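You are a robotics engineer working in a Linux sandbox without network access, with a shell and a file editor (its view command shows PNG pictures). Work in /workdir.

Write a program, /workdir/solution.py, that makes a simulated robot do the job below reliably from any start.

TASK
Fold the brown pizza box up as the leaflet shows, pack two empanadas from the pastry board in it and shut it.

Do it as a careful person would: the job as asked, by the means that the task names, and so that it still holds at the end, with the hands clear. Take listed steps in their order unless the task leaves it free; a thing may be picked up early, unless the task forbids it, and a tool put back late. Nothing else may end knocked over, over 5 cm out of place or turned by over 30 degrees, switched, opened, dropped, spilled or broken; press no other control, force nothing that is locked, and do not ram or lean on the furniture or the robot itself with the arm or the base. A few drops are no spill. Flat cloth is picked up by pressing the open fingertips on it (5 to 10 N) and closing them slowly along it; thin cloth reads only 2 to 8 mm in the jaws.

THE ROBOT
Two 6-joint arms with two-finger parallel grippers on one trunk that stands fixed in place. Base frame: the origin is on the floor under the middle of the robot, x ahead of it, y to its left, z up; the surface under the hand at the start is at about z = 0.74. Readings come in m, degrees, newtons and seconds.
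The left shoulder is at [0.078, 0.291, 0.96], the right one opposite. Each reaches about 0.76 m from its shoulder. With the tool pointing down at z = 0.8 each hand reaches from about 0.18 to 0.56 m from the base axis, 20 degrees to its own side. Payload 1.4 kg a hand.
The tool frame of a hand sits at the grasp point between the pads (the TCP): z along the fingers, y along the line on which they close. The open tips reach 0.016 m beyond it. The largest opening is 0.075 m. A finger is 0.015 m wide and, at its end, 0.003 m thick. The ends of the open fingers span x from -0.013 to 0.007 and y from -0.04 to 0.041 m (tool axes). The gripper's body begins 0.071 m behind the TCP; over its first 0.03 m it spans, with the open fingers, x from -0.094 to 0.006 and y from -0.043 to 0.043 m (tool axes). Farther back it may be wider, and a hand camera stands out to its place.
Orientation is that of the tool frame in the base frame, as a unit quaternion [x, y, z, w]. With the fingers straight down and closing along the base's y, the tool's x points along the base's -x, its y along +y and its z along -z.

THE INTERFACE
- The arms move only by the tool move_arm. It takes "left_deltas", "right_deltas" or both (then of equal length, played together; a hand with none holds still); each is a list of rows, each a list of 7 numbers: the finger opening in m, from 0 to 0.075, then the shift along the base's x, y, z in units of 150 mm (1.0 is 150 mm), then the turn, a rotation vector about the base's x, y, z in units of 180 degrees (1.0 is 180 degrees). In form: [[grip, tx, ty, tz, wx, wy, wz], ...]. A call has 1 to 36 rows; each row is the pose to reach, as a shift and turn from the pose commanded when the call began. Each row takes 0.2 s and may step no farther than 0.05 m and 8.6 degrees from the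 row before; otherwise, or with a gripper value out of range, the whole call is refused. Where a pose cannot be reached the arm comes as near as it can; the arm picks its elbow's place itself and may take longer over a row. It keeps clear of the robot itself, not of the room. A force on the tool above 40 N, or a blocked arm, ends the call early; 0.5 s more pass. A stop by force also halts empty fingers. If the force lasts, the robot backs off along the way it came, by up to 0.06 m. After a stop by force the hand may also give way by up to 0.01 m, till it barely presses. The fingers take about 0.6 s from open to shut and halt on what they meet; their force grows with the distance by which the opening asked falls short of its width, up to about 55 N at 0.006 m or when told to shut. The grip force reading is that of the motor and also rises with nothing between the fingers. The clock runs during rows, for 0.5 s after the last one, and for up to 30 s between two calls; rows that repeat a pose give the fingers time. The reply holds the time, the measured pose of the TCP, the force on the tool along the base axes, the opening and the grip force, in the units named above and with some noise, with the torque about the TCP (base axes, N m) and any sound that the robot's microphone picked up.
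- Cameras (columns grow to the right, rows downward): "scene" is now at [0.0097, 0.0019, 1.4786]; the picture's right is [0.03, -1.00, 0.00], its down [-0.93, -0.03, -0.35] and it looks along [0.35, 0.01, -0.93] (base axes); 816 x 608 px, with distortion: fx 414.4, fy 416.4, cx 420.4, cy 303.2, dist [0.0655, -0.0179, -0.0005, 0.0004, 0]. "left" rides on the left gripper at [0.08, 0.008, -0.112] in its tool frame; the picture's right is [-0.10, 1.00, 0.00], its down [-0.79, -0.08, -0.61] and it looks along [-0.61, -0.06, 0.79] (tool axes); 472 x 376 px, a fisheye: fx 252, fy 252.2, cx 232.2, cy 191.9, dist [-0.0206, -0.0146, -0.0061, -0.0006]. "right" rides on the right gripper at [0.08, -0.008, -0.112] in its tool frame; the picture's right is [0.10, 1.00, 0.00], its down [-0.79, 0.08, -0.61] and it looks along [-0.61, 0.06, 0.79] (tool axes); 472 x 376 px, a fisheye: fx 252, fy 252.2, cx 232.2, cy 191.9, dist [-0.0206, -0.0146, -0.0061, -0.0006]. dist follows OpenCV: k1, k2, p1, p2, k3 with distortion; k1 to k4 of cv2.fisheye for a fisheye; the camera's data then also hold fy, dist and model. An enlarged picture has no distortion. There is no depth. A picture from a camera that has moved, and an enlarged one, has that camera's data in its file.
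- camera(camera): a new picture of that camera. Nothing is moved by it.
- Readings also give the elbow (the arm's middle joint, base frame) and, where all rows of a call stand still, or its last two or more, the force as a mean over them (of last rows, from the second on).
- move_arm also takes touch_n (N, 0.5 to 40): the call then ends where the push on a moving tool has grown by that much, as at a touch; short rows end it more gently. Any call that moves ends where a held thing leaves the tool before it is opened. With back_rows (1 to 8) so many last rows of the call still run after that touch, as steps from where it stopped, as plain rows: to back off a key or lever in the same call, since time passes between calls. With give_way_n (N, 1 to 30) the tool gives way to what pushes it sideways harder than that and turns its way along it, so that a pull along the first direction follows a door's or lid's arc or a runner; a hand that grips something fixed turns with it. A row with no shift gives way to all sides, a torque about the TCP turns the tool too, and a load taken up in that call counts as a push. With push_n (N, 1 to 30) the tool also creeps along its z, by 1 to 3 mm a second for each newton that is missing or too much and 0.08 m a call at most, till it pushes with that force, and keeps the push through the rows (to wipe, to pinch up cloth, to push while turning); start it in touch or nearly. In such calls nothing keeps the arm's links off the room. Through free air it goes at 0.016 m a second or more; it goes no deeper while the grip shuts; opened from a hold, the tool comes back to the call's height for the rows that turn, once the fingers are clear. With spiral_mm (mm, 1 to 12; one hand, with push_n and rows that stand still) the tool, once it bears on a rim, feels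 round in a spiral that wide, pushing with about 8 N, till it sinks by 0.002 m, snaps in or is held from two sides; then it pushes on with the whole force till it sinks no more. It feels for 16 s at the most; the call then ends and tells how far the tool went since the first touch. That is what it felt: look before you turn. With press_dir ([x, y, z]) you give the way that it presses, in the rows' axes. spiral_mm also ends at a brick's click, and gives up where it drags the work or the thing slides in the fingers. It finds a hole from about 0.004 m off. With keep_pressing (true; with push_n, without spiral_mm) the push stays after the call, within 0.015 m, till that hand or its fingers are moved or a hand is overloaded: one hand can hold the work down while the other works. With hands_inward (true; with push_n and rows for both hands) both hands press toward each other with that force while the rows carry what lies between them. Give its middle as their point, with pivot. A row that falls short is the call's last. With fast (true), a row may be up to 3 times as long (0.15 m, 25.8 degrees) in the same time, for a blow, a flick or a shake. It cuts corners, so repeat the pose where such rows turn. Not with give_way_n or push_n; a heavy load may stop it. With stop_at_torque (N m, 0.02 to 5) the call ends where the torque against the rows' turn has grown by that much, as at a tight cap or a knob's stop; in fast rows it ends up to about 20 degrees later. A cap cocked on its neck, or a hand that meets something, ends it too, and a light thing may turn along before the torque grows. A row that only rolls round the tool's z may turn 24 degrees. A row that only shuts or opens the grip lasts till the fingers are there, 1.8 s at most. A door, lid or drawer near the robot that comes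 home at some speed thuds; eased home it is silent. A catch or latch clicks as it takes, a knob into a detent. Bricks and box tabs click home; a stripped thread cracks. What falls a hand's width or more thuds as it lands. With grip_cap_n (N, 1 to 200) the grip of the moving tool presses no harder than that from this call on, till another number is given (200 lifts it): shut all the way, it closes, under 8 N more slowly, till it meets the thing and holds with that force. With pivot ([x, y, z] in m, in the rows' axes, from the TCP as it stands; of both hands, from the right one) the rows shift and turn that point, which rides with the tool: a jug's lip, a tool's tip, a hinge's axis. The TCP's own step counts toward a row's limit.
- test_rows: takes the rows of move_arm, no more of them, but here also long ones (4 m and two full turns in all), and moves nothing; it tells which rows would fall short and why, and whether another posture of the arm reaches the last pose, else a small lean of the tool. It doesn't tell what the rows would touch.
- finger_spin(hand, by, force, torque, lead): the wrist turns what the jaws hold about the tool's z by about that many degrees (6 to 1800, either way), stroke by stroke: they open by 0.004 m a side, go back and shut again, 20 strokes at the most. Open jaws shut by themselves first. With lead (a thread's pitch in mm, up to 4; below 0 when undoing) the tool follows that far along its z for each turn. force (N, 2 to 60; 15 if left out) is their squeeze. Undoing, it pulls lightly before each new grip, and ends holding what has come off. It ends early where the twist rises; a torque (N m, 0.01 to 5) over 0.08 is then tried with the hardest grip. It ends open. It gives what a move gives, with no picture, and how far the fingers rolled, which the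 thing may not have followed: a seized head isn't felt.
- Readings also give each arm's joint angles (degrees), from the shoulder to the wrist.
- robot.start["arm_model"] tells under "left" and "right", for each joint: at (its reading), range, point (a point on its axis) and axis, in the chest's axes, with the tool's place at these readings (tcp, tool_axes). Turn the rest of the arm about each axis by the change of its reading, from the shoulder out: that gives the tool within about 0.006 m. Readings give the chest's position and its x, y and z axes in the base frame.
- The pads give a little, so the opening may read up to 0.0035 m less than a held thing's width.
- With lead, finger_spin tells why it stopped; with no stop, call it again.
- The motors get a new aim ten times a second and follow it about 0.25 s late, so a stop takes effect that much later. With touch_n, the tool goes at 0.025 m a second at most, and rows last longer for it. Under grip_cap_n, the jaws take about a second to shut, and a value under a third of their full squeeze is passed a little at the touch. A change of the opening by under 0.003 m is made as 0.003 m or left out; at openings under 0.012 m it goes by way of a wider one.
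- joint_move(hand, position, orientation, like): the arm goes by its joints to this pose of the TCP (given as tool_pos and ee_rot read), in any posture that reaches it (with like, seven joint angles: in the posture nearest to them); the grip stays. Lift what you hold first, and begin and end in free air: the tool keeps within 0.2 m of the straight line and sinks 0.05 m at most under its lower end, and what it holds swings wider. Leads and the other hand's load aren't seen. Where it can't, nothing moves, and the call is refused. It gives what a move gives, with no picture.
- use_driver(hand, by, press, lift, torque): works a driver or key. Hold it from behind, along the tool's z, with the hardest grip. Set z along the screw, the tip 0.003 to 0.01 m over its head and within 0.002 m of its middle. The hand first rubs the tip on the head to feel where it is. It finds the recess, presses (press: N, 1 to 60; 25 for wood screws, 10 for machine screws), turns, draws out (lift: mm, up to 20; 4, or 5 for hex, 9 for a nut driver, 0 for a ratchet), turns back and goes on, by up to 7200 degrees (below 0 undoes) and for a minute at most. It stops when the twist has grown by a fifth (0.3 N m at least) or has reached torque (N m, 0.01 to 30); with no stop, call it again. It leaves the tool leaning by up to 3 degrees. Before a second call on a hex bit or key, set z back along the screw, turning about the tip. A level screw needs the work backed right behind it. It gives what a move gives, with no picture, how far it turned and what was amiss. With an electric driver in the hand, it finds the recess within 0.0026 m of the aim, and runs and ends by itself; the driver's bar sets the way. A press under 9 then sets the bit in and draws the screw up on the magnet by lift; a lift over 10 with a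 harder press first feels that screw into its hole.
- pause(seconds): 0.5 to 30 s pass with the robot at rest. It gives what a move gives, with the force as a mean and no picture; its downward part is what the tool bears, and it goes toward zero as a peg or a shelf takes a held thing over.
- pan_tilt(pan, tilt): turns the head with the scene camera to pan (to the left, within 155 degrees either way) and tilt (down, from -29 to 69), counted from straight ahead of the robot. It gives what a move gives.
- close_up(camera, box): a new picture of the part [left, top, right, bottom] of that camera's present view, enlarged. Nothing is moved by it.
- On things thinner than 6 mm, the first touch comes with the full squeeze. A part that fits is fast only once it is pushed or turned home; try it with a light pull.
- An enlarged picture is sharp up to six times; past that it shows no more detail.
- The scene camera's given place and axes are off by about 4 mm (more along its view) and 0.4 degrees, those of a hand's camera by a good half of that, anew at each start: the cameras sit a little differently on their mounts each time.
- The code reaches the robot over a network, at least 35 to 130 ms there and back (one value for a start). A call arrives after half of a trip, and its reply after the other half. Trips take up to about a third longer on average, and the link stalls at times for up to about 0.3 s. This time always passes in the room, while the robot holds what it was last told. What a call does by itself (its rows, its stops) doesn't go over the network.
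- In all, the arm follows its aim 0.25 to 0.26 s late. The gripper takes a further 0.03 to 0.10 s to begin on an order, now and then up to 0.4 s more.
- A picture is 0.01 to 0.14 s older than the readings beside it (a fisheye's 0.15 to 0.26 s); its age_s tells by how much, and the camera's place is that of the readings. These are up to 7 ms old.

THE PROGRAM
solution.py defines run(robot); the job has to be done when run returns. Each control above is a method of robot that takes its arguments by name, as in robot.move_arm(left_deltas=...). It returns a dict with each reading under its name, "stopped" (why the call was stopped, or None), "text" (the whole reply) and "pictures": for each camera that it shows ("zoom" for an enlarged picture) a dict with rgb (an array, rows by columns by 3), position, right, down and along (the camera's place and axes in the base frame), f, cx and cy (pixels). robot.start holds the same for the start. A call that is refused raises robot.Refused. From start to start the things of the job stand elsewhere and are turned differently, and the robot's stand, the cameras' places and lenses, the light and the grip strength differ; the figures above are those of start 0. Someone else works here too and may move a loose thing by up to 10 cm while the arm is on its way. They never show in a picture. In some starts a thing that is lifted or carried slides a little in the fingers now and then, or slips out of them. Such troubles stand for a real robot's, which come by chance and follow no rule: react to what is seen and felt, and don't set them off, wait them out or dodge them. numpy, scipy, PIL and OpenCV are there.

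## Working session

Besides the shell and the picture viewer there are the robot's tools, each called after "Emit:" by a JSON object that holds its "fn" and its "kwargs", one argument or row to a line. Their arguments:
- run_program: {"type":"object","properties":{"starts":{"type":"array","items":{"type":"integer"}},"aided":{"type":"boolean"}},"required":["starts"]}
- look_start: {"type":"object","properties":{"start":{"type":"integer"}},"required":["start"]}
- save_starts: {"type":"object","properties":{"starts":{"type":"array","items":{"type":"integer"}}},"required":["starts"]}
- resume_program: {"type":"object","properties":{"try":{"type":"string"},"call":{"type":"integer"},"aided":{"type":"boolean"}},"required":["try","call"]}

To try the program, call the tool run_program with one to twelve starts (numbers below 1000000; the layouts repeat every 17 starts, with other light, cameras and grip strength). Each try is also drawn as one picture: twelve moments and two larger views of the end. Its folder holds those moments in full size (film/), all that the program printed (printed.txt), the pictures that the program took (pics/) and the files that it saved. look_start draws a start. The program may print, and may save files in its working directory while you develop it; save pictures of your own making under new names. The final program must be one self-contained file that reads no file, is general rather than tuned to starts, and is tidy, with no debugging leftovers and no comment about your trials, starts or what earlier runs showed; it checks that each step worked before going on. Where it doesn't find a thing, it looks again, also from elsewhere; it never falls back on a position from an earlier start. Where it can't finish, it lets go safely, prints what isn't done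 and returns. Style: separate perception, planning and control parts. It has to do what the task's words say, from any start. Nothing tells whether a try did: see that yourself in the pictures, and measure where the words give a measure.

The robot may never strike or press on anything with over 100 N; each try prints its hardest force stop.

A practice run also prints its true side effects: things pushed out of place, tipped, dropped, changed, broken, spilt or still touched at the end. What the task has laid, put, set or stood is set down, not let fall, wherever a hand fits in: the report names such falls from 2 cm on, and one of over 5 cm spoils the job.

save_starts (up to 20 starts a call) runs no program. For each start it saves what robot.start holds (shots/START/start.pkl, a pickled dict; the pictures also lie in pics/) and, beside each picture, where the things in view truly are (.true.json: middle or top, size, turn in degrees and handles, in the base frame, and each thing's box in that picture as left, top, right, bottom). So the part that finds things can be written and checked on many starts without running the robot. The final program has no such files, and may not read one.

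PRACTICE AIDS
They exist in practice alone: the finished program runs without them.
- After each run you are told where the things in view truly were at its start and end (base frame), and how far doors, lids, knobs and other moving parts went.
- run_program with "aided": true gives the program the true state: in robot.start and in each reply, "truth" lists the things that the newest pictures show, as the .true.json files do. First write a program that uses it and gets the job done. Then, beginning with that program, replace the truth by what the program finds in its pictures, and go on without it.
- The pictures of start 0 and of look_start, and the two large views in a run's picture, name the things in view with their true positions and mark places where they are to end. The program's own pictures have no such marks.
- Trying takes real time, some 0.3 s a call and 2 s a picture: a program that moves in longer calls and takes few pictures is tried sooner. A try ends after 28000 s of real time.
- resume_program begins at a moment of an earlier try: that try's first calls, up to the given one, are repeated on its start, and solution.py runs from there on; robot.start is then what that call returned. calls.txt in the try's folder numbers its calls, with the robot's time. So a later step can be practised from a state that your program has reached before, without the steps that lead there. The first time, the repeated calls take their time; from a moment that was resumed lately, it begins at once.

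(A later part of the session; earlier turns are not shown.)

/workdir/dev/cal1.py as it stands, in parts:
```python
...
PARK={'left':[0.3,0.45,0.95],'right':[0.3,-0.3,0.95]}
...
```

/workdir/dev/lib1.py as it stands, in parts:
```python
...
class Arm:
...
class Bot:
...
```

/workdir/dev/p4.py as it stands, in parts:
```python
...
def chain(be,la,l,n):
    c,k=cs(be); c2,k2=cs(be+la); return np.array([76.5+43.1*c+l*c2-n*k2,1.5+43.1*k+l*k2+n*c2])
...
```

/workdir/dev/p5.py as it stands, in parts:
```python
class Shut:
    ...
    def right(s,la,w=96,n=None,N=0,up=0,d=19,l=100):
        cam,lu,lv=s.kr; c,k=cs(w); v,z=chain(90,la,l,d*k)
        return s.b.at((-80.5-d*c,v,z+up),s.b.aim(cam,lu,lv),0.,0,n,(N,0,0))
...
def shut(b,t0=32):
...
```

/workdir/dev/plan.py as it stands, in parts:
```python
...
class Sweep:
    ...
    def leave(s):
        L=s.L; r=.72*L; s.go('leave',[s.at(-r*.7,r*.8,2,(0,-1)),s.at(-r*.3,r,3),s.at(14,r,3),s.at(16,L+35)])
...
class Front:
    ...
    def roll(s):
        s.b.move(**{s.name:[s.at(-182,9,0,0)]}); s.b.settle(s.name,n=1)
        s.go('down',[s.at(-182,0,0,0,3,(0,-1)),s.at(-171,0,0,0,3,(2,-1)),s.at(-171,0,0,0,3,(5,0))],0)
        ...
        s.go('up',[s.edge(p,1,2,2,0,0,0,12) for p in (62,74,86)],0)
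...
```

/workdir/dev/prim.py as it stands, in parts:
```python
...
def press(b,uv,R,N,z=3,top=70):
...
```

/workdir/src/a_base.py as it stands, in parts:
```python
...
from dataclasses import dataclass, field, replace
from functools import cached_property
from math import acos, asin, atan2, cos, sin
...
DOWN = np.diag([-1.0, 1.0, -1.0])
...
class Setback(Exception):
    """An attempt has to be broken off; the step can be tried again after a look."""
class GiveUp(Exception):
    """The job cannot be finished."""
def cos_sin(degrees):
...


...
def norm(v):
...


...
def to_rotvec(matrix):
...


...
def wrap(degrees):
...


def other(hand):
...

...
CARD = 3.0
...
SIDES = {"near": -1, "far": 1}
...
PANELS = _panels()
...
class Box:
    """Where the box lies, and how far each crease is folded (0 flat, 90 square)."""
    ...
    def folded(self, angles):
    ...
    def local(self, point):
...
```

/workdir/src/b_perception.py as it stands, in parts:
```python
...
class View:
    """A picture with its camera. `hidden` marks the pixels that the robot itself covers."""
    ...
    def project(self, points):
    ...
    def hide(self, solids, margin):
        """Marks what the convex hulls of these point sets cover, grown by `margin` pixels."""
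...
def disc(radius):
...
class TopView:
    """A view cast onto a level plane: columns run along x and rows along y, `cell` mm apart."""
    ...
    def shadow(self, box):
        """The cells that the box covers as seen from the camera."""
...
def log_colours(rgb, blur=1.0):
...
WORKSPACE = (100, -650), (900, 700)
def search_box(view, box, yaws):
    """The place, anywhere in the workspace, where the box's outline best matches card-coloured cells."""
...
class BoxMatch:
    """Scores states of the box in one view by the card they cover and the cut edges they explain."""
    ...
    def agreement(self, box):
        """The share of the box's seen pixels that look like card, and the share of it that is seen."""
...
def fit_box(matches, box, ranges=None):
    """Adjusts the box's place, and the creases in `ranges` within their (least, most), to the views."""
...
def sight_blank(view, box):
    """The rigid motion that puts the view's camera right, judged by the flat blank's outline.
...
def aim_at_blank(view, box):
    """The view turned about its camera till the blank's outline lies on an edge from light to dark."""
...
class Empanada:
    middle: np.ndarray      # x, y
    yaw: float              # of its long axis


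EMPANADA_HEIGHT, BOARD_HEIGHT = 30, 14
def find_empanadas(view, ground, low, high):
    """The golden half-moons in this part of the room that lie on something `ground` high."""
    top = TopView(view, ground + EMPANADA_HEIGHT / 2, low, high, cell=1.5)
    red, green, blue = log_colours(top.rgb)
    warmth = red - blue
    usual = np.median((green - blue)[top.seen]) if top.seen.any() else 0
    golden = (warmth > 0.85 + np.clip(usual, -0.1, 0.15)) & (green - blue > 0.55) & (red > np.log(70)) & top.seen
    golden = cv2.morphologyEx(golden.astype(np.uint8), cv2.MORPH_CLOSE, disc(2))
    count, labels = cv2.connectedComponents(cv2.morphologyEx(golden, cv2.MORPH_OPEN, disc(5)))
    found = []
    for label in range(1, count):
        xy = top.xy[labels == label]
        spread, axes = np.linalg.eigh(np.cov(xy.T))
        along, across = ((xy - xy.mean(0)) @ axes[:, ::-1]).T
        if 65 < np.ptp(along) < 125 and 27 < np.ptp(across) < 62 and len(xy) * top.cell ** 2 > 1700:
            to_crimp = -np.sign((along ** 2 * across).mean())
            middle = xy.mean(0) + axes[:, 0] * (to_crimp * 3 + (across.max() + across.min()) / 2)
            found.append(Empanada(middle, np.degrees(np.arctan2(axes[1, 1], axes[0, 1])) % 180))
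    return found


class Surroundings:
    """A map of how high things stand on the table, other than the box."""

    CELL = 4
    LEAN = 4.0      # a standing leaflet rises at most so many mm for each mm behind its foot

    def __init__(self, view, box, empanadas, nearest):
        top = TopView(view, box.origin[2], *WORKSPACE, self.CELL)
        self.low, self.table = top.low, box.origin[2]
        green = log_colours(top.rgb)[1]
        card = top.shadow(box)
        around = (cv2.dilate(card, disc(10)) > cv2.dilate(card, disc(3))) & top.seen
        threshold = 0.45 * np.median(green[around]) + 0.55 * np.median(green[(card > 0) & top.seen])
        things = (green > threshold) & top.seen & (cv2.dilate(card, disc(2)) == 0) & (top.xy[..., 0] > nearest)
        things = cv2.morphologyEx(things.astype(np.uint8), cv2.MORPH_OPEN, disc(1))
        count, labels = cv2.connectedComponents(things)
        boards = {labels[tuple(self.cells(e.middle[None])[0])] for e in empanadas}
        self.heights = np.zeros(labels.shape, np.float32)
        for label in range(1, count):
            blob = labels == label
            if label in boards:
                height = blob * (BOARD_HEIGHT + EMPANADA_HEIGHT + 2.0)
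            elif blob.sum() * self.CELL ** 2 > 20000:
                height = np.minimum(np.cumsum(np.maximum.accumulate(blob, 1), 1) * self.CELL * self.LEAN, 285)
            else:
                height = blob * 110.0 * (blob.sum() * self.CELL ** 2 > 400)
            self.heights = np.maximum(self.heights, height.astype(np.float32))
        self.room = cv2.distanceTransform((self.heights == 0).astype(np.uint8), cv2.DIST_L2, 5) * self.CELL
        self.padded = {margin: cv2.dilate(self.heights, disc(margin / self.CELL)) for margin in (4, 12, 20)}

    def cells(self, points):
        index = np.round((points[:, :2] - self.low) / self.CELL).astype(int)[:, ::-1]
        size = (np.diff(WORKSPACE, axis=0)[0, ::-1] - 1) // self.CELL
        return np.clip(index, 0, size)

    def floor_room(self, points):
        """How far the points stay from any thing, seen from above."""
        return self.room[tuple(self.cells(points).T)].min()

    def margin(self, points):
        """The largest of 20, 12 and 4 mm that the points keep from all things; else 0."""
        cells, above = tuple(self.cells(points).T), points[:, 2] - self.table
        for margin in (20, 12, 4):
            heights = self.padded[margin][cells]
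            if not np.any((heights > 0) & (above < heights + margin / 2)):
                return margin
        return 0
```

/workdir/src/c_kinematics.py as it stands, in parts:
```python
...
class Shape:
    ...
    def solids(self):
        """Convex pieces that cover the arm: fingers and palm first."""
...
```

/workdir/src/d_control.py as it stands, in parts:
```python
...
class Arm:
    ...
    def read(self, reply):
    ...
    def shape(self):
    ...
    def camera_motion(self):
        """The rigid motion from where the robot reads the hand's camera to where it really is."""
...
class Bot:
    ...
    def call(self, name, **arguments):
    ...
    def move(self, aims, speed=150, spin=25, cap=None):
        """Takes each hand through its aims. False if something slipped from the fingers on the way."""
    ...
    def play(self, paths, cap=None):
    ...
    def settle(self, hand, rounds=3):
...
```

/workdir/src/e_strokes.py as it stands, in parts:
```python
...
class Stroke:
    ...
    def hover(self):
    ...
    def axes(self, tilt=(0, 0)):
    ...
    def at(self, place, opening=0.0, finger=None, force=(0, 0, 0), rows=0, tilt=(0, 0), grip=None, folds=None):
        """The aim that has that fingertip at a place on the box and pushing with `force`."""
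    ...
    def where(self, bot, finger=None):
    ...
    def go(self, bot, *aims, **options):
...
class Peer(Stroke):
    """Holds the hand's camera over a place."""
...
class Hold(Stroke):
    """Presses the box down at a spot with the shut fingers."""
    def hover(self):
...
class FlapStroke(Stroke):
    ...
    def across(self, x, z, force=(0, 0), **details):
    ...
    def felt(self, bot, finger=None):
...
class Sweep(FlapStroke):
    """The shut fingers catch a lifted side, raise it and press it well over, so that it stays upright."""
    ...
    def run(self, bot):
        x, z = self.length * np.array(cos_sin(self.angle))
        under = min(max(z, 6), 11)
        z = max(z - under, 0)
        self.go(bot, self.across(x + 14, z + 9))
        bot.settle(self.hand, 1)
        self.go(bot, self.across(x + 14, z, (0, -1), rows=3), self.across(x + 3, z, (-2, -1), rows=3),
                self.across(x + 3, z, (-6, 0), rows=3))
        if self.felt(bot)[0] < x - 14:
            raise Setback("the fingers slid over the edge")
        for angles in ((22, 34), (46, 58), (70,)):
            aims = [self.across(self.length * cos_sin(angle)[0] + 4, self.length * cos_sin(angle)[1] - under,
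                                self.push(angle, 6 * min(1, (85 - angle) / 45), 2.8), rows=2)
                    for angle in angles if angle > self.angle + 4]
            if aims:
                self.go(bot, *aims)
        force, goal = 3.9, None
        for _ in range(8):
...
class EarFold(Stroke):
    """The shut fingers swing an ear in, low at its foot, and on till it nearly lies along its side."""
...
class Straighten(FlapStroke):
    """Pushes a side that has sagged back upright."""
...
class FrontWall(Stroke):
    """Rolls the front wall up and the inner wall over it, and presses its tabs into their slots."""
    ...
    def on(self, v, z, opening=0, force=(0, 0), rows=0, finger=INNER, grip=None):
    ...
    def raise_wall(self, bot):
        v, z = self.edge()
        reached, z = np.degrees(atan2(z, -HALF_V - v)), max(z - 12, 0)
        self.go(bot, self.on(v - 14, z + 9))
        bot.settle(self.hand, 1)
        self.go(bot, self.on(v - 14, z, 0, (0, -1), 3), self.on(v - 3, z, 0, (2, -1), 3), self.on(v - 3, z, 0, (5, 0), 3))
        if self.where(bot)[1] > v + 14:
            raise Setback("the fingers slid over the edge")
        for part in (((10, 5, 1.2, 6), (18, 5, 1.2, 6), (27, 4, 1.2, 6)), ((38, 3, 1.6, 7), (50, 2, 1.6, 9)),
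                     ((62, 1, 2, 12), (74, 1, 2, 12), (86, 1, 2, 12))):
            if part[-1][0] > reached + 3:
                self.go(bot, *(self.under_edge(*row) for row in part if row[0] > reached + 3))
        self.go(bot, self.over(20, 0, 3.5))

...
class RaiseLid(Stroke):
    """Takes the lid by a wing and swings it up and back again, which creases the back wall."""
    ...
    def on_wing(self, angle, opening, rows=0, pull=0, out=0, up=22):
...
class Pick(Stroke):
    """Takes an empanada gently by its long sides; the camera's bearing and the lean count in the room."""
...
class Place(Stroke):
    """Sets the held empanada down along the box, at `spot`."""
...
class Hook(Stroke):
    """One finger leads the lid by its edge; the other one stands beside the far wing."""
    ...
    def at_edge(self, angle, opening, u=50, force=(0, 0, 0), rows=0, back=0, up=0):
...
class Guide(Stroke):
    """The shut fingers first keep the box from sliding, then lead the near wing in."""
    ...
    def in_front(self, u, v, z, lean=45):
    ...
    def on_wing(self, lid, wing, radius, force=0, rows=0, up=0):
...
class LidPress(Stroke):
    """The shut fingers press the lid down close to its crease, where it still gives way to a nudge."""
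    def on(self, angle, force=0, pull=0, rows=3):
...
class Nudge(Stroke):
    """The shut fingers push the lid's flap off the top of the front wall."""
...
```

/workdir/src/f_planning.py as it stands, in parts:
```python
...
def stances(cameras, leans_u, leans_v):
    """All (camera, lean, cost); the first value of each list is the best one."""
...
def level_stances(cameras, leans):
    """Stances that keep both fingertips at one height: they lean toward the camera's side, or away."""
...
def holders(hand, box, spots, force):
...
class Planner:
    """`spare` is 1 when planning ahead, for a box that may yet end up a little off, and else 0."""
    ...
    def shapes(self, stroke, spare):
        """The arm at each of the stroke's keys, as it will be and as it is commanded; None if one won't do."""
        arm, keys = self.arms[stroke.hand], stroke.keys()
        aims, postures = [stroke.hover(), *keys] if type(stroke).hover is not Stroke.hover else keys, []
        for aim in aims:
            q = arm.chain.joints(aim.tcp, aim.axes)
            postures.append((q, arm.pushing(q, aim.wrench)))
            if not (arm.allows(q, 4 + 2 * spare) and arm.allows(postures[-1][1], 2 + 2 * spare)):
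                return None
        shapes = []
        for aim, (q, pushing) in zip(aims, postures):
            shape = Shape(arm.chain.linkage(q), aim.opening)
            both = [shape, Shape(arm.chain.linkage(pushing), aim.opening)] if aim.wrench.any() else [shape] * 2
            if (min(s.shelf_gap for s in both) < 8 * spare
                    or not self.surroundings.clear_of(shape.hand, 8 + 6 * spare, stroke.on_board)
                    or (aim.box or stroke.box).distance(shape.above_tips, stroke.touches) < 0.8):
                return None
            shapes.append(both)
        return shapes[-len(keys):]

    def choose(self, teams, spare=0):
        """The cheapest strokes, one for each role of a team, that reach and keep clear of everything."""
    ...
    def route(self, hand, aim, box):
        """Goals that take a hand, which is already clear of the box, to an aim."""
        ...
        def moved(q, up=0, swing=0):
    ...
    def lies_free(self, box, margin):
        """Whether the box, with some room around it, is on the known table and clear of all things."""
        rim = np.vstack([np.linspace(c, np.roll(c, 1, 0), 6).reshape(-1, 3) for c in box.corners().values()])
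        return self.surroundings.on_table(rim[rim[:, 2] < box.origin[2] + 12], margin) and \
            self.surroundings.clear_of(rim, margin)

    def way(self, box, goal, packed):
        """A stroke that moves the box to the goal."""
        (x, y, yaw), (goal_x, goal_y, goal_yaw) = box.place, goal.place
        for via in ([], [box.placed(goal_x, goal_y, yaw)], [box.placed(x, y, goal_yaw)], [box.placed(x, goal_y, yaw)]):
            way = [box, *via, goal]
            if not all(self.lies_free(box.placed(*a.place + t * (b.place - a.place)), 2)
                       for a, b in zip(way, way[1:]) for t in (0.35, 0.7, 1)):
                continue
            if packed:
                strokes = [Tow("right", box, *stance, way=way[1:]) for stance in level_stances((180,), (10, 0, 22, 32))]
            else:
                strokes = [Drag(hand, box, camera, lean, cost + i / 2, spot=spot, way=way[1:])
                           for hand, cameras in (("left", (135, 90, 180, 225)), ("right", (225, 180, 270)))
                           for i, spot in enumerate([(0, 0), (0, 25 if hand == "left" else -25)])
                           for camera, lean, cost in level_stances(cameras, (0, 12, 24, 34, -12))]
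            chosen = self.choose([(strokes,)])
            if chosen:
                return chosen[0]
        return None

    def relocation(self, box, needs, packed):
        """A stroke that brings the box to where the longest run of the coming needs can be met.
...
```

```bash
cd /workdir; python3 - <<'E'
s=open('src/e_strokes.py').read()
s=s.replace("""        self.go(bot, self.across(x + 14, z, (0, -1), rows=3), self.across(x + 3, z, (-2, -1), rows=3),
                self.across(x + 3, z, (-6, 0), rows=3))
        if self.felt(bot)[0] < x - 14:
""","""        self.go(bot, self.across(x + 14, z, (0, -1), rows=3), self.across(x + 3, z, (-2, -1), rows=3),
                self.across(x + 3, z, (-6 if self.angle < 25 else -2.5, 0), rows=3))
        if self.angle < 25 and self.felt(bot)[0] < x - 16:
""")
s=s.replace("""        self.go(bot, self.on(v - 14, z, 0, (0, -1), 3), self.on(v - 3, z, 0, (2, -1), 3), self.on(v - 3, z, 0, (5, 0), 3))
        if self.where(bot)[1] > v + 14:
""","""        self.go(bot, self.on(v - 14, z, 0, (0, -1), 3), self.on(v - 3, z, 0, (2, -1), 3),
                self.on(v - 3, z, 0, (5 if reached < 15 else 2, 0), 3))
        if reached < 15 and self.where(bot)[1] > v + 15:
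""")
open('src/e_strokes.py','w').write(s)
s=open('src/a_base.py').read()
s=s.replace("import cached_property","import cached_property, lru_cache")
open('src/a_base.py','w').write(s)
s=open('src/f_planning.py').read()
s=s.replace("""                    or not self.surroundings.clear_of(shape.hand, 8 + 6 * spare, stroke.on_board)
""","""                    or not self.surroundings.clear_of(shape.hand, 8 + 6 * spare, stroke.on_board)
                    or not self.surroundings.on_table(shape.hand, 5 * spare)
""")
s=s.replace("""        \"\"\"Whether the box, with some room around it, is on the known table and clear of all things.\"\"\"
        rim = np.vstack([np.linspace(c, np.roll(c, 1, 0), 6).reshape(-1, 3) for c in box.corners().values()])
        return self.surroundings.on_table(rim[rim[:, 2] < box.origin[2] + 12], margin) and \\
            self.surroundings.clear_of(rim, margin)
""","""        \"\"\"Whether the box's floor is on the known table, and all of the box clear of other things.\"\"\"
        corners = box.corners()
        rim = np.vstack([np.linspace(c, np.roll(c, 1, 0), 8).reshape(-1, 3) for c in corners.values()])
        return self.surroundings.on_table(corners["floor"], margin) and self.surroundings.clear_of(rim, margin)
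""")
s=s.replace("""                           for i, spot in enumerate([(0, 0), (0, 25 if hand == "left" else -25)])
""","""                           for i, spot in enumerate([(0, 0), (0, 25 if hand == "left" else -25)])
                           if self.arms[hand].offsets.any()
""")
open('src/f_planning.py','w').write(s)
s=open('src/b_perception.py').read()
i=s.index('class Surroundings')
s=s[:i]+'''class Surroundings:
    """A map of how high things other than the box stand on the table, and of where the table surely is."""

    CELL = 4
    LEAN = 4.0      # a standing leaflet rises at most so many mm for each mm behind its foot

    def __init__(self, view, box, empanadas, nearest, leftmost):
        self.table, self.nearest, self.leftmost = box.origin[2], nearest, leftmost
        top = TopView(view, self.table, *WORKSPACE, self.CELL)
        self.low, self.size = top.low, np.array(top.seen.shape)
        green, card = log_colours(top.rgb)[1], top.shadow(box)
        around = (cv2.dilate(card, disc(10)) > cv2.dilate(card, disc(3))) & top.seen
        threshold = 0.45 * np.median(green[around]) + 0.55 * np.median(green[(card > 0) & top.seen])
        things = (green > threshold) & top.seen & (cv2.dilate(card, disc(2)) == 0) & (top.xy[..., 0] > nearest)
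        count, labels = cv2.connectedComponents(cv2.morphologyEx(things.astype(np.uint8), cv2.MORPH_OPEN, disc(1)))
        boards = {labels[self.cells(e.middle[None])][0] for e in empanadas}
        self.heights, self.board = np.zeros(labels.shape, np.float32), np.zeros(labels.shape, bool)
        for label in range(1, count):
            blob = labels == label
            area = blob.sum() * self.CELL ** 2
            if label in boards:
                self.board |= blob
            elif top.xy[blob][:, 1].min() > leftmost:
                continue
            elif area > 20000:
                behind_foot = np.cumsum(np.maximum.accumulate(blob, 1), 1) * self.CELL
                self.heights = np.maximum(self.heights, np.minimum(behind_foot * self.LEAN, 285), dtype=np.float32)
            elif area > 400:
                self.heights = np.maximum(self.heights, blob * np.float32(110))
        self.padded = lru_cache(None)(lambda margin, on_board: cv2.dilate(
            np.maximum(self.heights, self.board * np.float32(0 if on_board else BOARD_HEIGHT + EMPANADA_HEIGHT)),
            disc(np.ceil(margin / self.CELL))))

    def cells(self, points):
        index = np.round((points[:, :2] - self.low) / self.CELL).astype(int)[:, ::-1]
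        return tuple(np.clip(index, 0, self.size - 1).T)

    def clear_of(self, points, margin, on_board=False):
        heights = self.padded(margin, on_board)[self.cells(points)]
        return not np.any((heights > 0) & (points[:, 2] - self.table < heights + margin / 2))

    def on_table(self, points, margin):
        """Whether those of the points that lie at the table's height have the table under them."""
        low = points[points[:, 2] < self.table + 4]
        return bool(np.all((low[:, 0] > self.nearest + margin) & (low[:, 1] < self.leftmost - margin)))
'''
s=s.replace("""    yaw: float              # of its long axis
""","""    yaw: float              # of its long axis
    foot: float             # the height of what it lies on
""").replace("""axes[0, 1])) % 180))""","""axes[0, 1])) % 180, ground))""")
open('src/b_perception.py','w').write(s)
E
cat > src/g_job.py <<'E'


# ---------------------------------------------------------------------------------------
# The job
# ---------------------------------------------------------------------------------------

class Step:
    """A part of the job: when it is done, which strokes may do it, and what they should leave.

    `teams` gives alternatives; each is a list of strokes for the working hand, and maybe one for the other.
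    """

    tries, needed = 4, True
    result = {}         # the creases as the step should leave them
    watch = {}          # the creases to measure after each attempt, with their least and most angle
    stages = ({},)      # the states in which it calls for different strokes
    upset = False       # the last attempt was broken off

    def perform(self, job, stroke, holder=None):
        if holder:
            job.bring(holder)
            holder.run(job.bot)
        job.bring(stroke, self.watch if isinstance(stroke, Pinch) else None)
        stroke.run(job.bot)
        if isinstance(stroke, Pinch):
            job.box = job.glance(stroke.hand, self.watch)
        else:
            job.park(stroke.hand)
            job.look(self.watch, self.result)


def pinches(kind, box, panel, asides=(0,)):
    along_u = PANELS[panel].outward[0] == 0
    cameras = {"left": (180,) if along_u else (90, 270), "right": (180,) if along_u else (270, 90)}
    usual = "right" if panel == "inner wall" else "left"
    return [([kind(hand, box, camera, lean, cost + i / 4 + (hand != usual) / 2, panel=panel, aside=aside)
              for hand in HANDS for i, aside in enumerate(asides)
              for camera, lean, cost in level_stances(cameras[hand], (0, 10, -8, 20))],)]


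class LiftInnerWall(Step):
    what, tries = "lift the inner wall's edge off the table", 5
    result, watch = {"inner wall": 10}, {"inner wall": (0, 40)}

    def done(self, job):
        return job.box.angles["inner wall"] >= 6

    def teams(self, box):
        return pinches(FirstLift, box, "inner wall", (0, -15))


class RaiseSide(Step):
    tries = 8

    def __init__(self, side):
        self.what, self.sign, self.panel = f"raise the {side} side", SIDES[side], side + " side"
        ears = [f"{side} {end} ear" for end in ("front", "back")]
        self.result = {self.panel: 86, **dict.fromkeys(ears, -20)}
        self.watch = {self.panel: (0, 95), **dict.fromkeys(ears, (-50, 0))}
        self.stages = ({self.panel: 0}, {self.panel: 12})

    def done(self, job):
        return job.box.angles[self.panel] >= 79

    def teams(self, box):
        if box.angles[self.panel] < (20 if self.upset else 5):
            return pinches(FirstLift, box, self.panel, (0, 20, -20))
        teams = []
        for hand, way, cameras in (("left", 1, (90, 270, 135, 225, 180)), ("right", -1, (270, 90, 225, 135, 180))):
            sweeps = [Sweep(hand, box, camera, lean, cost + i / 2 + (way < 0) / 2, panel=self.panel, aside=way * aside)
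                      for i, aside in enumerate((10, 40))
                      for camera, lean, cost in stances(cameras if self.sign > 0 else cameras[:2],
                                                        (0, 12 * self.sign), (0, 15 * way, 30 * way))]
            spots = [(u, -way * v) for v in (15, 40) for u in (0, -20 * self.sign)]
            teams.append((sweeps, holders(other(hand), box, spots, 24)))
        return teams


class FoldEar(Step):
    def __init__(self, side, end):
        self.what, self.side, self.end = f"fold the {side} {end} ear in", side, end
        self.ear = f"{side} {end} ear"
        self.result, self.watch = {self.ear: 87}, {self.ear: (-50, 100), side + " side": (55, 95)}

    def done(self, job):
        return job.box.angles[self.ear] >= 72

    def teams(self, box):
        hand, way = ("left", 1) if self.end == "back" else ("right", -1)
        cameras = (270, 250, 230) if self.end == "back" else (90, 110, 125, 135)
        folds = [EarFold(hand, box, *stance, side=self.side, end=self.end)
                 for stance in stances(cameras, (0, -10, 6, 14, 22), (0, 12 * way, -8 * way))]
        return [(folds, holders(other(hand), box, [(0, -95 * way)], 20))]


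class StraightenSide(Step):
    tries, needed = 2, False

    def __init__(self, side):
        self.what, self.sign, self.panel = f"straighten the {side} side", SIDES[side], side + " side"
        self.result, self.watch, self.stages = {self.panel: 86}, {self.panel: (55, 95)}, ({self.panel: 72},)

    def done(self, job):
        return job.box.angles[self.panel] >= 82

    def teams(self, box):
        return [([Straighten(hand, box, *stance, panel=self.panel, aside=35 * way)
                  for stance in stances(cameras, (14 * self.sign, 5 * self.sign), (0, 15 * way, 30 * way))],
                 holders(other(hand), box, [(0, -95 * way)], 20))
                for hand, way, cameras in (("right", -1, (270, 125, 235, 180)), ("left", 1, (90, 235, 125, 180)))]


class CloseFront(Step):
    what, tries = "fold the front wall over and click its tabs in", 5
    result = {"front wall": 89.5, "wall top": 87, "inner wall": 92.5, "near side": 89.5, "far side": 89.5,
              **{f"{side} {end} ear": 88 for side in SIDES for end in ("front", "back")}}
    watch = {"front wall": (0, 95), "wall top": (0, 100), "inner wall": (0, 115)}

    def done(self, job):
        return job.bot.clicks > 0 and sum(job.box.angles[name] for name in self.watch) > 245

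    def teams(self, box):
        if self.upset and sum(box.angles[name] for name in self.watch) < 15:
            return pinches(FirstLift, box, "inner wall", (-15, -20, 0))
        rolls = [FrontWall("right", box, *stance) for stance in level_stances((180,), (12, 0, 25))]
        return [(rolls, holders("left", box, [(0, 50), (0, 35), (0, 95)], 24))]


class BendFlap(Step):
    """The wings are left springy: rubbing on the sides, they are what keeps the lid shut."""

    tries = 9

    def __init__(self, panel, enough):
        self.what, self.panel, self.enough = f"bend the lid's {panel} up", panel, enough
        self.result, self.watch = {panel: enough + 6}, {panel: (0, 100)}
        self.stages = ({panel: 0}, {panel: 25})

    def done(self, job):
        return job.box.angles[self.panel] >= self.enough

    def teams(self, box):
        kind = FirstLift if box.angles[self.panel] < 13 else Curl
        return pinches(kind, box, self.panel, (0, -15) if self.panel == "flap" else (10, 20))


class CreaseBackWall(Step):
    what = "crease the back wall"
    result, watch = {"back wall": 31}, {"back wall": (0, 70), "lid": (0, 50), "near wing": (20, 95)}

    def done(self, job):
        return job.box.angles["back wall"] >= 20

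    def teams(self, box):
        lifts = [RaiseLid("left", box, camera, lean, cost + (side == "far"), side=side) for side, sign in SIDES.items()
                 for camera, lean, cost in stances((90, 270), (8 * sign, 0), (0, 10))]
        holds = [Hold("right", box, *stance, spot=(0, -15), force=15)
                 for stance in stances((180,), (0, -15), (-35, -25, -42))]
        return [(lifts, holds)]


class Pack(Step):
    what, tries = "pack two empanadas", 6
    SPOTS = ((32, 3), (-32, 3))

    def done(self, job):
        return len(job.packed()) >= 2

    def teams(self, box, spots=SPOTS[:1], lean=24):
        return [([Place("right", box, camera, lean * np.array(cos_sin(camera)), i, spot=spot)
                  for spot in spots for i, camera in enumerate((270, 90))],)]

    def perform(self, job, _):
        if not job.carried:
            self.pick(job)
        taken = [job.box.local([*e.middle, 0])[0] for e in job.packed()]
        spots = [max(self.SPOTS, key=lambda spot: min([abs(spot[0] - u) for u in taken], default=spot[0]))]
        place = job.planner.choose(self.teams(job.box, spots, norm(job.carried.lean)))
        if not place:
            raise Setback("no way to set the empanada down")
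        job.carry(place[0])
        place[0].run(job.bot)
        job.carried = None
        job.park("right")
        job.look(whole=True)

    @staticmethod
    def pick(job):
        picks = [Pick("right", job.box, camera, lean, cost + norm(e.middle - job.box.origin[:2]) / 200, empanada=e)
                 for e in job.empanadas if not any(e is packed for packed in job.packed())
                 for camera, lean, cost in level_stances((e.yaw + 180, e.yaw), (24, 14, 32, 4))]
        chosen = job.planner.choose([(picks,)])
        if not chosen:
            raise Setback("no empanada is seen within reach")
        pick = chosen[0]
        job.travel("right", pick.hover())
        pick.empanada = job.eyes.empanada_under("right", pick.empanada)
        pick.camera += wrap(2 * (pick.empanada.yaw - pick.camera)) / 2
        pick.run(job.bot)
        job.carried = pick


class ShutLid(Step):
    what, tries = "shut the lid", 6
    result, stages = {"back wall": 90, "lid": 92}, ({}, {"back wall": 90, "lid": 72, "near wing": 87, "far wing": 87})
    watch = {"back wall": (15, 93), "lid": (0, 93), "near wing": (10, 90), "far wing": (10, 90)}
    SQUEEZE = 7.5

    def done(self, job):
        return job.box.angles["back wall"] > 85 and job.box.angles["lid"] > 86

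    def teams(self, box):
        if box.angles["back wall"] + box.angles["lid"] > 148:
            return [([LidPress("left", box, *stance) for stance in stances((180, 150), (0, -12), (10, 22))],
                     [Nudge("right", box, *stance) for stance in stances((180,), (-7, -20), (-44, -35))])]
        return [([Hook("left", box, *stance) for stance in stances((238,), (4,), (10, 18, 26))],
                 [Guide("right", box, *stance) for stance in stances((270,), (-12, -5), (-10, -20, -30))])]

    def perform(self, job, left, right):
        if isinstance(left, Hook):
            self.tuck_wings(job, left, right)
            guess = self.stages[1]
        else:
            self.press_home(job, left, right)
            guess = {**self.stages[1], **self.result}
        job.park("left")
        job.look(self.watch, guess)

    def tuck_wings(self, job, hook, guide):
        bot, squeeze = job.bot, self.SQUEEZE

        def both(left, right):
            bot.move({"left": left, "right": right})
            note_move(bot, hook), note_move(bot, guide)

        job.bring(guide)
        guide.go(bot, guide.in_front(50, -98, 38), guide.in_front(50, -82, 36))
        job.bring(hook)
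        hook.go(bot, hook.at_edge(hook.first, 68, back=22))
        hook.go(bot, *(hook.at_edge(angle, 68, force=(0, -0.8, 0), rows=2)
                       for angle in (hook.first, *(a for a in (45, 58, 70, 80, 90) if a > hook.first))))
        hook.go(bot, *(hook.at_edge(angle, 68, force=(0, -back, -down), rows=3)
                       for angle, back, down in ((100, 1.4, 0.5), (110, 1.2, 1.4), (120, 0.6, 2.4))
                       if angle > min(hook.first, 119)))
        guide.go(bot, guide.in_front(50, -100, 45), guide.in_front(-60, -140, 90, 35))
        guide.go(bot, guide.at((-122, -70, 125)), guide.on_wing(31, 0, 40, up=10))
        both([hook.at_edge(120, 50, force=(0, -0.6, -2.4), rows=4)], [guide.on_wing(31, 42, 25, rows=4)])
        rows = ((50, 60, 1.5), (46, 72, 3.5), (42, 84, 5.5), (40, 96, squeeze))
        both([hook.at_edge(120, 46, u, (-force, -0.3, -2.4), 3) for u, _, force in rows],
             [guide.on_wing(31, wing, 22, force, 3) for _, wing, force in rows])
        for angles, force in (((38, 45), squeeze), ((52, 60), 5), ((69,), 2)):
            both([hook.at_edge(90 + angle, 46, 40, (-force, -0.8, -2), 3) for angle in angles],
                 [guide.on_wing(angle, 96, 22 if angle < 55 else 17, force, 3) for angle in angles])
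        both([hook.at_edge(159, 46, 40, (-1, -1, -2), 2), hook.at_edge(159, 62, 40, (0, -1, -2), 4)],
             [guide.on_wing(69, 90, 17, 1, 2), guide.on_wing(69, 30, 19, rows=4, up=20)])
        guide.go(bot, guide.at((-122, -110, 120)))
        job.park("right", only=True)
        hook.go(bot, hook.at_edge(159, 62, 40, rows=3, up=2), hook.at_edge(155, 62, 40, rows=3, up=10),
                hook.at_edge(150, 62, 40, rows=4, up=60))

    @staticmethod
    def press_home(job, press, nudge):
        bot = job.bot
        job.bring(press)
        press.go(bot, press.on(60, rows=0), press.on(30), press.on(19, 3), press.on(15, 6), press.on(15, 10))
        press.go(bot, press.on(15, 3.5, -1))
        job.bring(nudge)
        nudge.go(bot, nudge.on(-85, 56))
        bot.settle("right", 1)
        for v, force in ((-70, 1.5), (-66, 3), (-64, 4)):
            nudge.go(bot, nudge.on(v, 56, force, 4))
            press.go(bot, press.on(15, 3.5, -0.6 * force))
        press.go(bot, press.on(10, 7, -2), press.on(8, 10, -2))
        nudge.go(bot, nudge.on(-100, 60), nudge.on(-150, 90))
        press.go(bot, press.on(3, 10, -1, 4), press.on(0, 14, -1, 4), press.on(0, 20, -1, 4))
        press.go(bot, press.on(0), press.on(10), press.at((0, 30, 120)))


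class Job:
    TABLE = 740.0
    GAZES = ((15, 62), (40, 55), (-20, 55), (10, 45))       # pan and tilt

    def __init__(self, robot):
        self.bot = Bot(robot)
        self.eyes, self.planner = Eyes(self.bot), Planner(self.bot.arms)
        self.box, self.empanadas, self.carried = Box((400, 100, self.TABLE), 0), [], None
        self.table_edges = None
        self.sightings = {hand: ([], []) for hand in HANDS}
        self.steps = [LiftInnerWall(), RaiseSide("far"), RaiseSide("near"),
                      *(FoldEar(side, end) for end in ("back", "front") for side in ("far", "near")),
                      StraightenSide("far"), StraightenSide("near"), CloseFront(),
                      BendFlap("far wing", 46), BendFlap("near wing", 40), BendFlap("flap", 84),
                      CreaseBackWall(), Pack(), ShutLid()]

    def run(self):
        self.persist("find the box", self.survey)
        nearer = min(HANDS, key=lambda hand: norm(self.bot.arms[hand].chain.base - self.box.origin))
        self.persist("calibrate an arm", lambda: self.calibrate(nearer))
        first_place = self.box.origin
        self.persist("move the box within reach", self.relocate)
        for hand in (other(nearer), nearer) if norm(self.box.origin - first_place) > 60 else (other(nearer),):
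            self.persist("calibrate an arm", lambda: self.calibrate(hand))
        while self.steps:
            self.achieve(self.steps[0])
            self.steps.pop(0)

    def persist(self, what, action, tries=4):
        for _ in range(tries):
            try:
                return action()
            except Setback as setback:
                note("SETBACK", what, setback)
                self.recover()
        raise GiveUp(f"could not {what}")

    def achieve(self, step):
        for _ in range(step.tries):
            if step.done(self):
                return
            note_step(self, step)
            try:
                step.perform(self, *self.strokes_for(step))
                step.upset = False
            except Setback as setback:
                note("SETBACK", step.what, setback)
                step.upset = True
                self.recover(step.watch, step.result)
        if step.needed and not step.done(self):
            raise GiveUp(f"could not {step.what}")

    def strokes_for(self, step):
        for _ in range(3):
            strokes = self.planner.choose(step.teams(self.box))
            if strokes:
                note("strokes", strokes)
                return strokes
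            self.park()
            self.look(whole=True)
            self.relocate()
        raise Setback("the hands cannot reach")

    # Seeing

    def survey(self):
        self.park()
        for pan, tilt in self.GAZES:
            self.bot.call("pan_tilt", pan=pan, tilt=tilt)
            box = self.eyes.find_blank(self.TABLE)
            if box:
                self.box, rim = box, np.vstack(list(box.corners().values()))
                self.table_edges = (rim[:, 0].min() - 16, rim[:, 1].max() + 16)
                return self.look(whole=True)
        raise Setback("the blank is not seen")

    def look(self, watch=None, guess=None, whole=False):
        self.box = self.eyes.box_from_above(self.box, watch or {}, guess or {})
        if whole:
            self.empanadas, self.planner.surroundings = self.eyes.table(self.box, *self.table_edges)
        note_look(self, "look", self.box, watch)

    def glance(self, hand, watch):
        box = self.eyes.box_from_hand(hand, self.box, watch or {})
        note_look(self, "glance " + hand, box, watch)
        return box

    def packed(self):
        return [e for e in self.empanadas if np.all(np.abs(self.box.local([*e.middle, 0])[:2]) < (56, 30))]

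    def calibrate(self, hand):
        """Finds where the hand really is from its camera's views of the flat blank, and from a touch."""
        arm, (sightings, touches) = self.bot.arms[hand], self.sightings[hand]
        way, fresh = 1 if hand == "left" else -1, []
        for bearing, v in ((90, 60), (170, 20), (240, 110), (130, -20)):
            cameras = [180 + way * (bearing + more - 180) for more in (0, 20, -20)]
            views = [Peer(hand, self.box, camera, lean, cost + i / 2, place=(u, way * v, 72))
                     for i, u in enumerate((0, -50, 50))
                     for camera, lean, cost in stances(cameras, (0, -15, -30, 15), (0, 15 * way, 30 * way))]
            chosen = self.planner.choose([(views,)], spare=1)
            if chosen:
                self.travel(hand, chosen[0].hover())
                self.bot.settle(hand, 1)
                fresh += self.eyes.sight_hand(hand, self.box)
        self.park(hand)
        before = self.box
        self.look()
        if len(fresh) < 3 or norm(self.box.place - before.place) > 3:
            raise Setback("too few views of the blank at rest")
        if arm.calibrate(sightings + fresh, touches) > 4:
            raise Setback("the views of the blank disagree")
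        sightings += fresh
        chosen = self.planner.choose([(holders(hand, self.box, [(0, 20 * way), (-50, 60 * way)], 6),)])
        if chosen:
            self.bring(chosen[0])
            chosen[0].run(self.bot)
            touches.append((arm.joints - arm.offsets, self.TABLE + CARD - 0.5))
            arm.calibrate(sightings, touches)
            self.park(hand)

    # Moving

    def travel(self, hand, aim):
        self.bot.play({hand: self.planner.route(hand, aim, self.box)}, NO_CAP if aim.opening != SHUT else None)

    def bring(self, stroke, watch=None):
        """Takes the hand to the stroke's start, and sets the stroke by what the hand's camera sees there."""
        self.travel(stroke.hand, stroke.hover())
        stroke.box = self.glance(stroke.hand, watch)

    def carry(self, place):
        arm, aim = self.bot.arms["right"], place.hover()
        kept = self.bot.move({"right": [aim]}, speed=120)
        if not kept or not 30 < arm.opening < 60:
            self.carried = None
            raise Setback("the empanada slipped")

    def lift(self, hand):
        """Takes the load off the hand and raises it straight up, clear of the walls."""
        arm = self.bot.arms[hand]
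        aim = arm.aim
        up = self.TABLE + 80 - arm.shape.hand[:, 2].min()
        if up > 12 or aim.wrench.any():
            opening = SHUT if self.carried and hand == "right" else max(aim.opening, arm.opening + 8 * (aim.opening == SHUT))
            self.bot.move({hand: [Aim(aim.tcp, aim.axes, opening, rows=3),
                                  Aim(aim.tcp + max(up, 0) * Z, aim.axes, opening)]}, speed=120)

    def park(self, first="left", only=False):
        for hand in (first,) if only else (first, other(first)):
            arm, place = self.bot.arms[hand], np.array(self.planner.PARK[hand], float)
            self.lift(hand)
            if norm(arm.aim.tcp - place) > 40 and not (self.carried and hand == "right"):
                self.travel(hand, Aim(place, DOWN))

    def relocate(self):
        needs, angles = [], {}
        for step in self.steps:
            needs += [(step.teams, {**angles, **stage}) for stage in (step.stages if needs else ({}, *step.stages[1:]))]
            angles = {**angles, **step.result}
        stroke = self.planner.relocation(self.box, needs, packed=bool(self.packed()))
        if not stroke:
            raise Setback("no place for the box")
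        if norm((stroke.way[-1].place - self.box.place) * (1, 1, 2.5)) > 8:
            self.bring(stroke)
            stroke.run(self.bot)
            self.box = stroke.way[-1]
            self.park(stroke.hand)
            self.look()

    def recover(self, watch=None, guess=None):
        for first in HANDS * 2:
            try:
                self.park(first)
                return self.look(watch, guess, whole=True) if self.table_edges else None
            except Setback as setback:
                note("SETBACK in recovery", setback)
        raise GiveUp("could not get the hands clear and see the box again")


def run(robot):
    job = Job(robot)
    try:
        job.run()
    except GiveUp as reason:
        print(f"Gave up: {reason}. Not done: {'; '.join(step.what for step in job.steps)}.")
E
cat > src/d_eyes.py <<'E'


class Eyes:
    """Takes pictures with the robot masked out, through cameras that have been put right."""

    SHELF = np.array([(x, y, 900.0) for x in (-100, 160) for y in np.linspace(-430, 430, 9)])

    def __init__(self, bot):
        self.bot = bot
        self.head_motion, self.last_whole = (np.eye(3), np.zeros(3)), None

    def scene(self, middle=None, radius=None):
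        """The whole view, or the part that shows `radius` to either side of `middle`."""
        if middle is None:
            view = self.last_whole = View(self.bot.call("camera", camera="scene")["pictures"]["scene"])
        else:
            whole = self.last_whole.moved(*self.head_motion)
            size = np.array(whole.hidden.shape[::-1])
            half = radius * whole.focal[0] / ((middle - whole.origin) @ whole.axes[2]) * size / size[0]
            centre = np.clip(whole.project(middle), half, size - half)
            part = np.r_[centre - half, centre + half].astype(int).tolist()
            view = View(self.bot.call("close_up", camera="scene", box=part)["pictures"]["zoom"])
        view = view.moved(*self.head_motion)
        view.hide([self.SHELF] + [solid for arm in self.bot.arms.values() for solid in arm.shape.solids()], 3)
        return view

    def around(self, box):
        rim = np.vstack(list(box.corners().values()))
        return self.scene((rim.min(0) + rim.max(0)) / 2, max(np.ptp(rim[:, 1]) / 2, np.ptp(rim[:, 0]) / 1.5) + 50)

    def hand(self, hand):
        picture = self.bot.call("camera", camera=hand)["pictures"][hand]
        view = View(picture).moved(*self.bot.arms[hand].camera_motion())
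        view.hide(self.bot.arms[hand].shape.solids()[:3] + self.bot.arms[other(hand)].shape.solids(), 7)
        return view

    def find_blank(self, table):
        """Finds the flat blank anywhere in view, and puts the scene camera right by it."""
        self.head_motion = (np.eye(3), np.zeros(3))
        view = self.scene()
        box = search_box(view, Box((400, 100, table), 0), range(-180, 180, 5))
        box = fit_box([BoxMatch(view, box)], box)
        view = self.around(box)
        match = BoxMatch(view, box)
        box = fit_box([match], box)
        *motion, agreeing = sight_blank(view, box)
        note("blank", box.place, match.agreement(box), agreeing, np.degrees(to_rotvec(motion[0])) * 10)
        if min(match.agreement(box)) < 0.7 or agreeing < 120:
            return None
        self.head_motion = motion
        return box

    def box_from_above(self, box, watch, guess):
        for _ in range(3):
            view = self.around(box)
            match = BoxMatch(view, box)
            note_view(self, "scene", view, box, watch, guess)
            starts = [box, box.folded(guess)] if guess else [box]
            fitted = max((fit_box([match], start, watch) for start in starts), key=match.score)
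            if match.agreement(fitted)[0] > 0.85 and norm(fitted.origin - box.origin) < 25:
                return fitted
            note("lost", match.agreement(fitted), fitted.place - box.place)
            box = search_box(self.scene(), fitted, np.arange(-45, 46, 5) + box.yaw)
        raise Setback("the box is not seen")

    def box_from_hand(self, hand, box, watch):
        view = self.hand(hand)
        match = BoxMatch(view, box)
        note_view(self, hand, view, box, watch, {})
        fitted = fit_box([match], box, watch)
        if match.agreement(fitted)[0] < 0.85 or norm((fitted.place - box.place) * (1, 1, 2.5)) > 22:
            note("lost", match.agreement(fitted), fitted.place - box.place)
            raise Setback("the box is not where it was")
        return fitted

    def sight_hand(self, hand, box):
        """One sighting for `Arm.calibrate`, or none if too little of the blank's outline is found."""
        arm, view = self.bot.arms[hand], self.hand(hand)
        aimed = aim_at_blank(view, box)
        *motion, agreeing = sight_blank(aimed, box)
        seen, (rotation, shift) = aimed.moved(*motion), arm.camera_motion()
        turned = seen.axes.T @ view.axes
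        note("sighting", hand, agreeing, np.degrees(to_rotvec(turned)), seen.origin - view.origin)
        tcp = seen.origin + turned @ (rotation @ arm.read_tcp + shift - view.origin)
        return [(arm.joints - arm.offsets, tcp, turned @ rotation @ arm.read_axes)] if agreeing > 60 else []

    def table(self, box, nearest, leftmost):
        """The empanadas, and the map of all that stands around the box."""
        view = self.scene()
        note_view(self, "whole", view, box, {}, {})
        empanadas = dev_empanadas(self, view, box)
        return empanadas, Surroundings(view, box, empanadas, nearest, leftmost)

    def empanada_under(self, hand, empanada):
        view = self.hand(hand)
        note_view(self, "pick", view, None, empanada, {})
        return empanada
E
```

```text
(no output)
```

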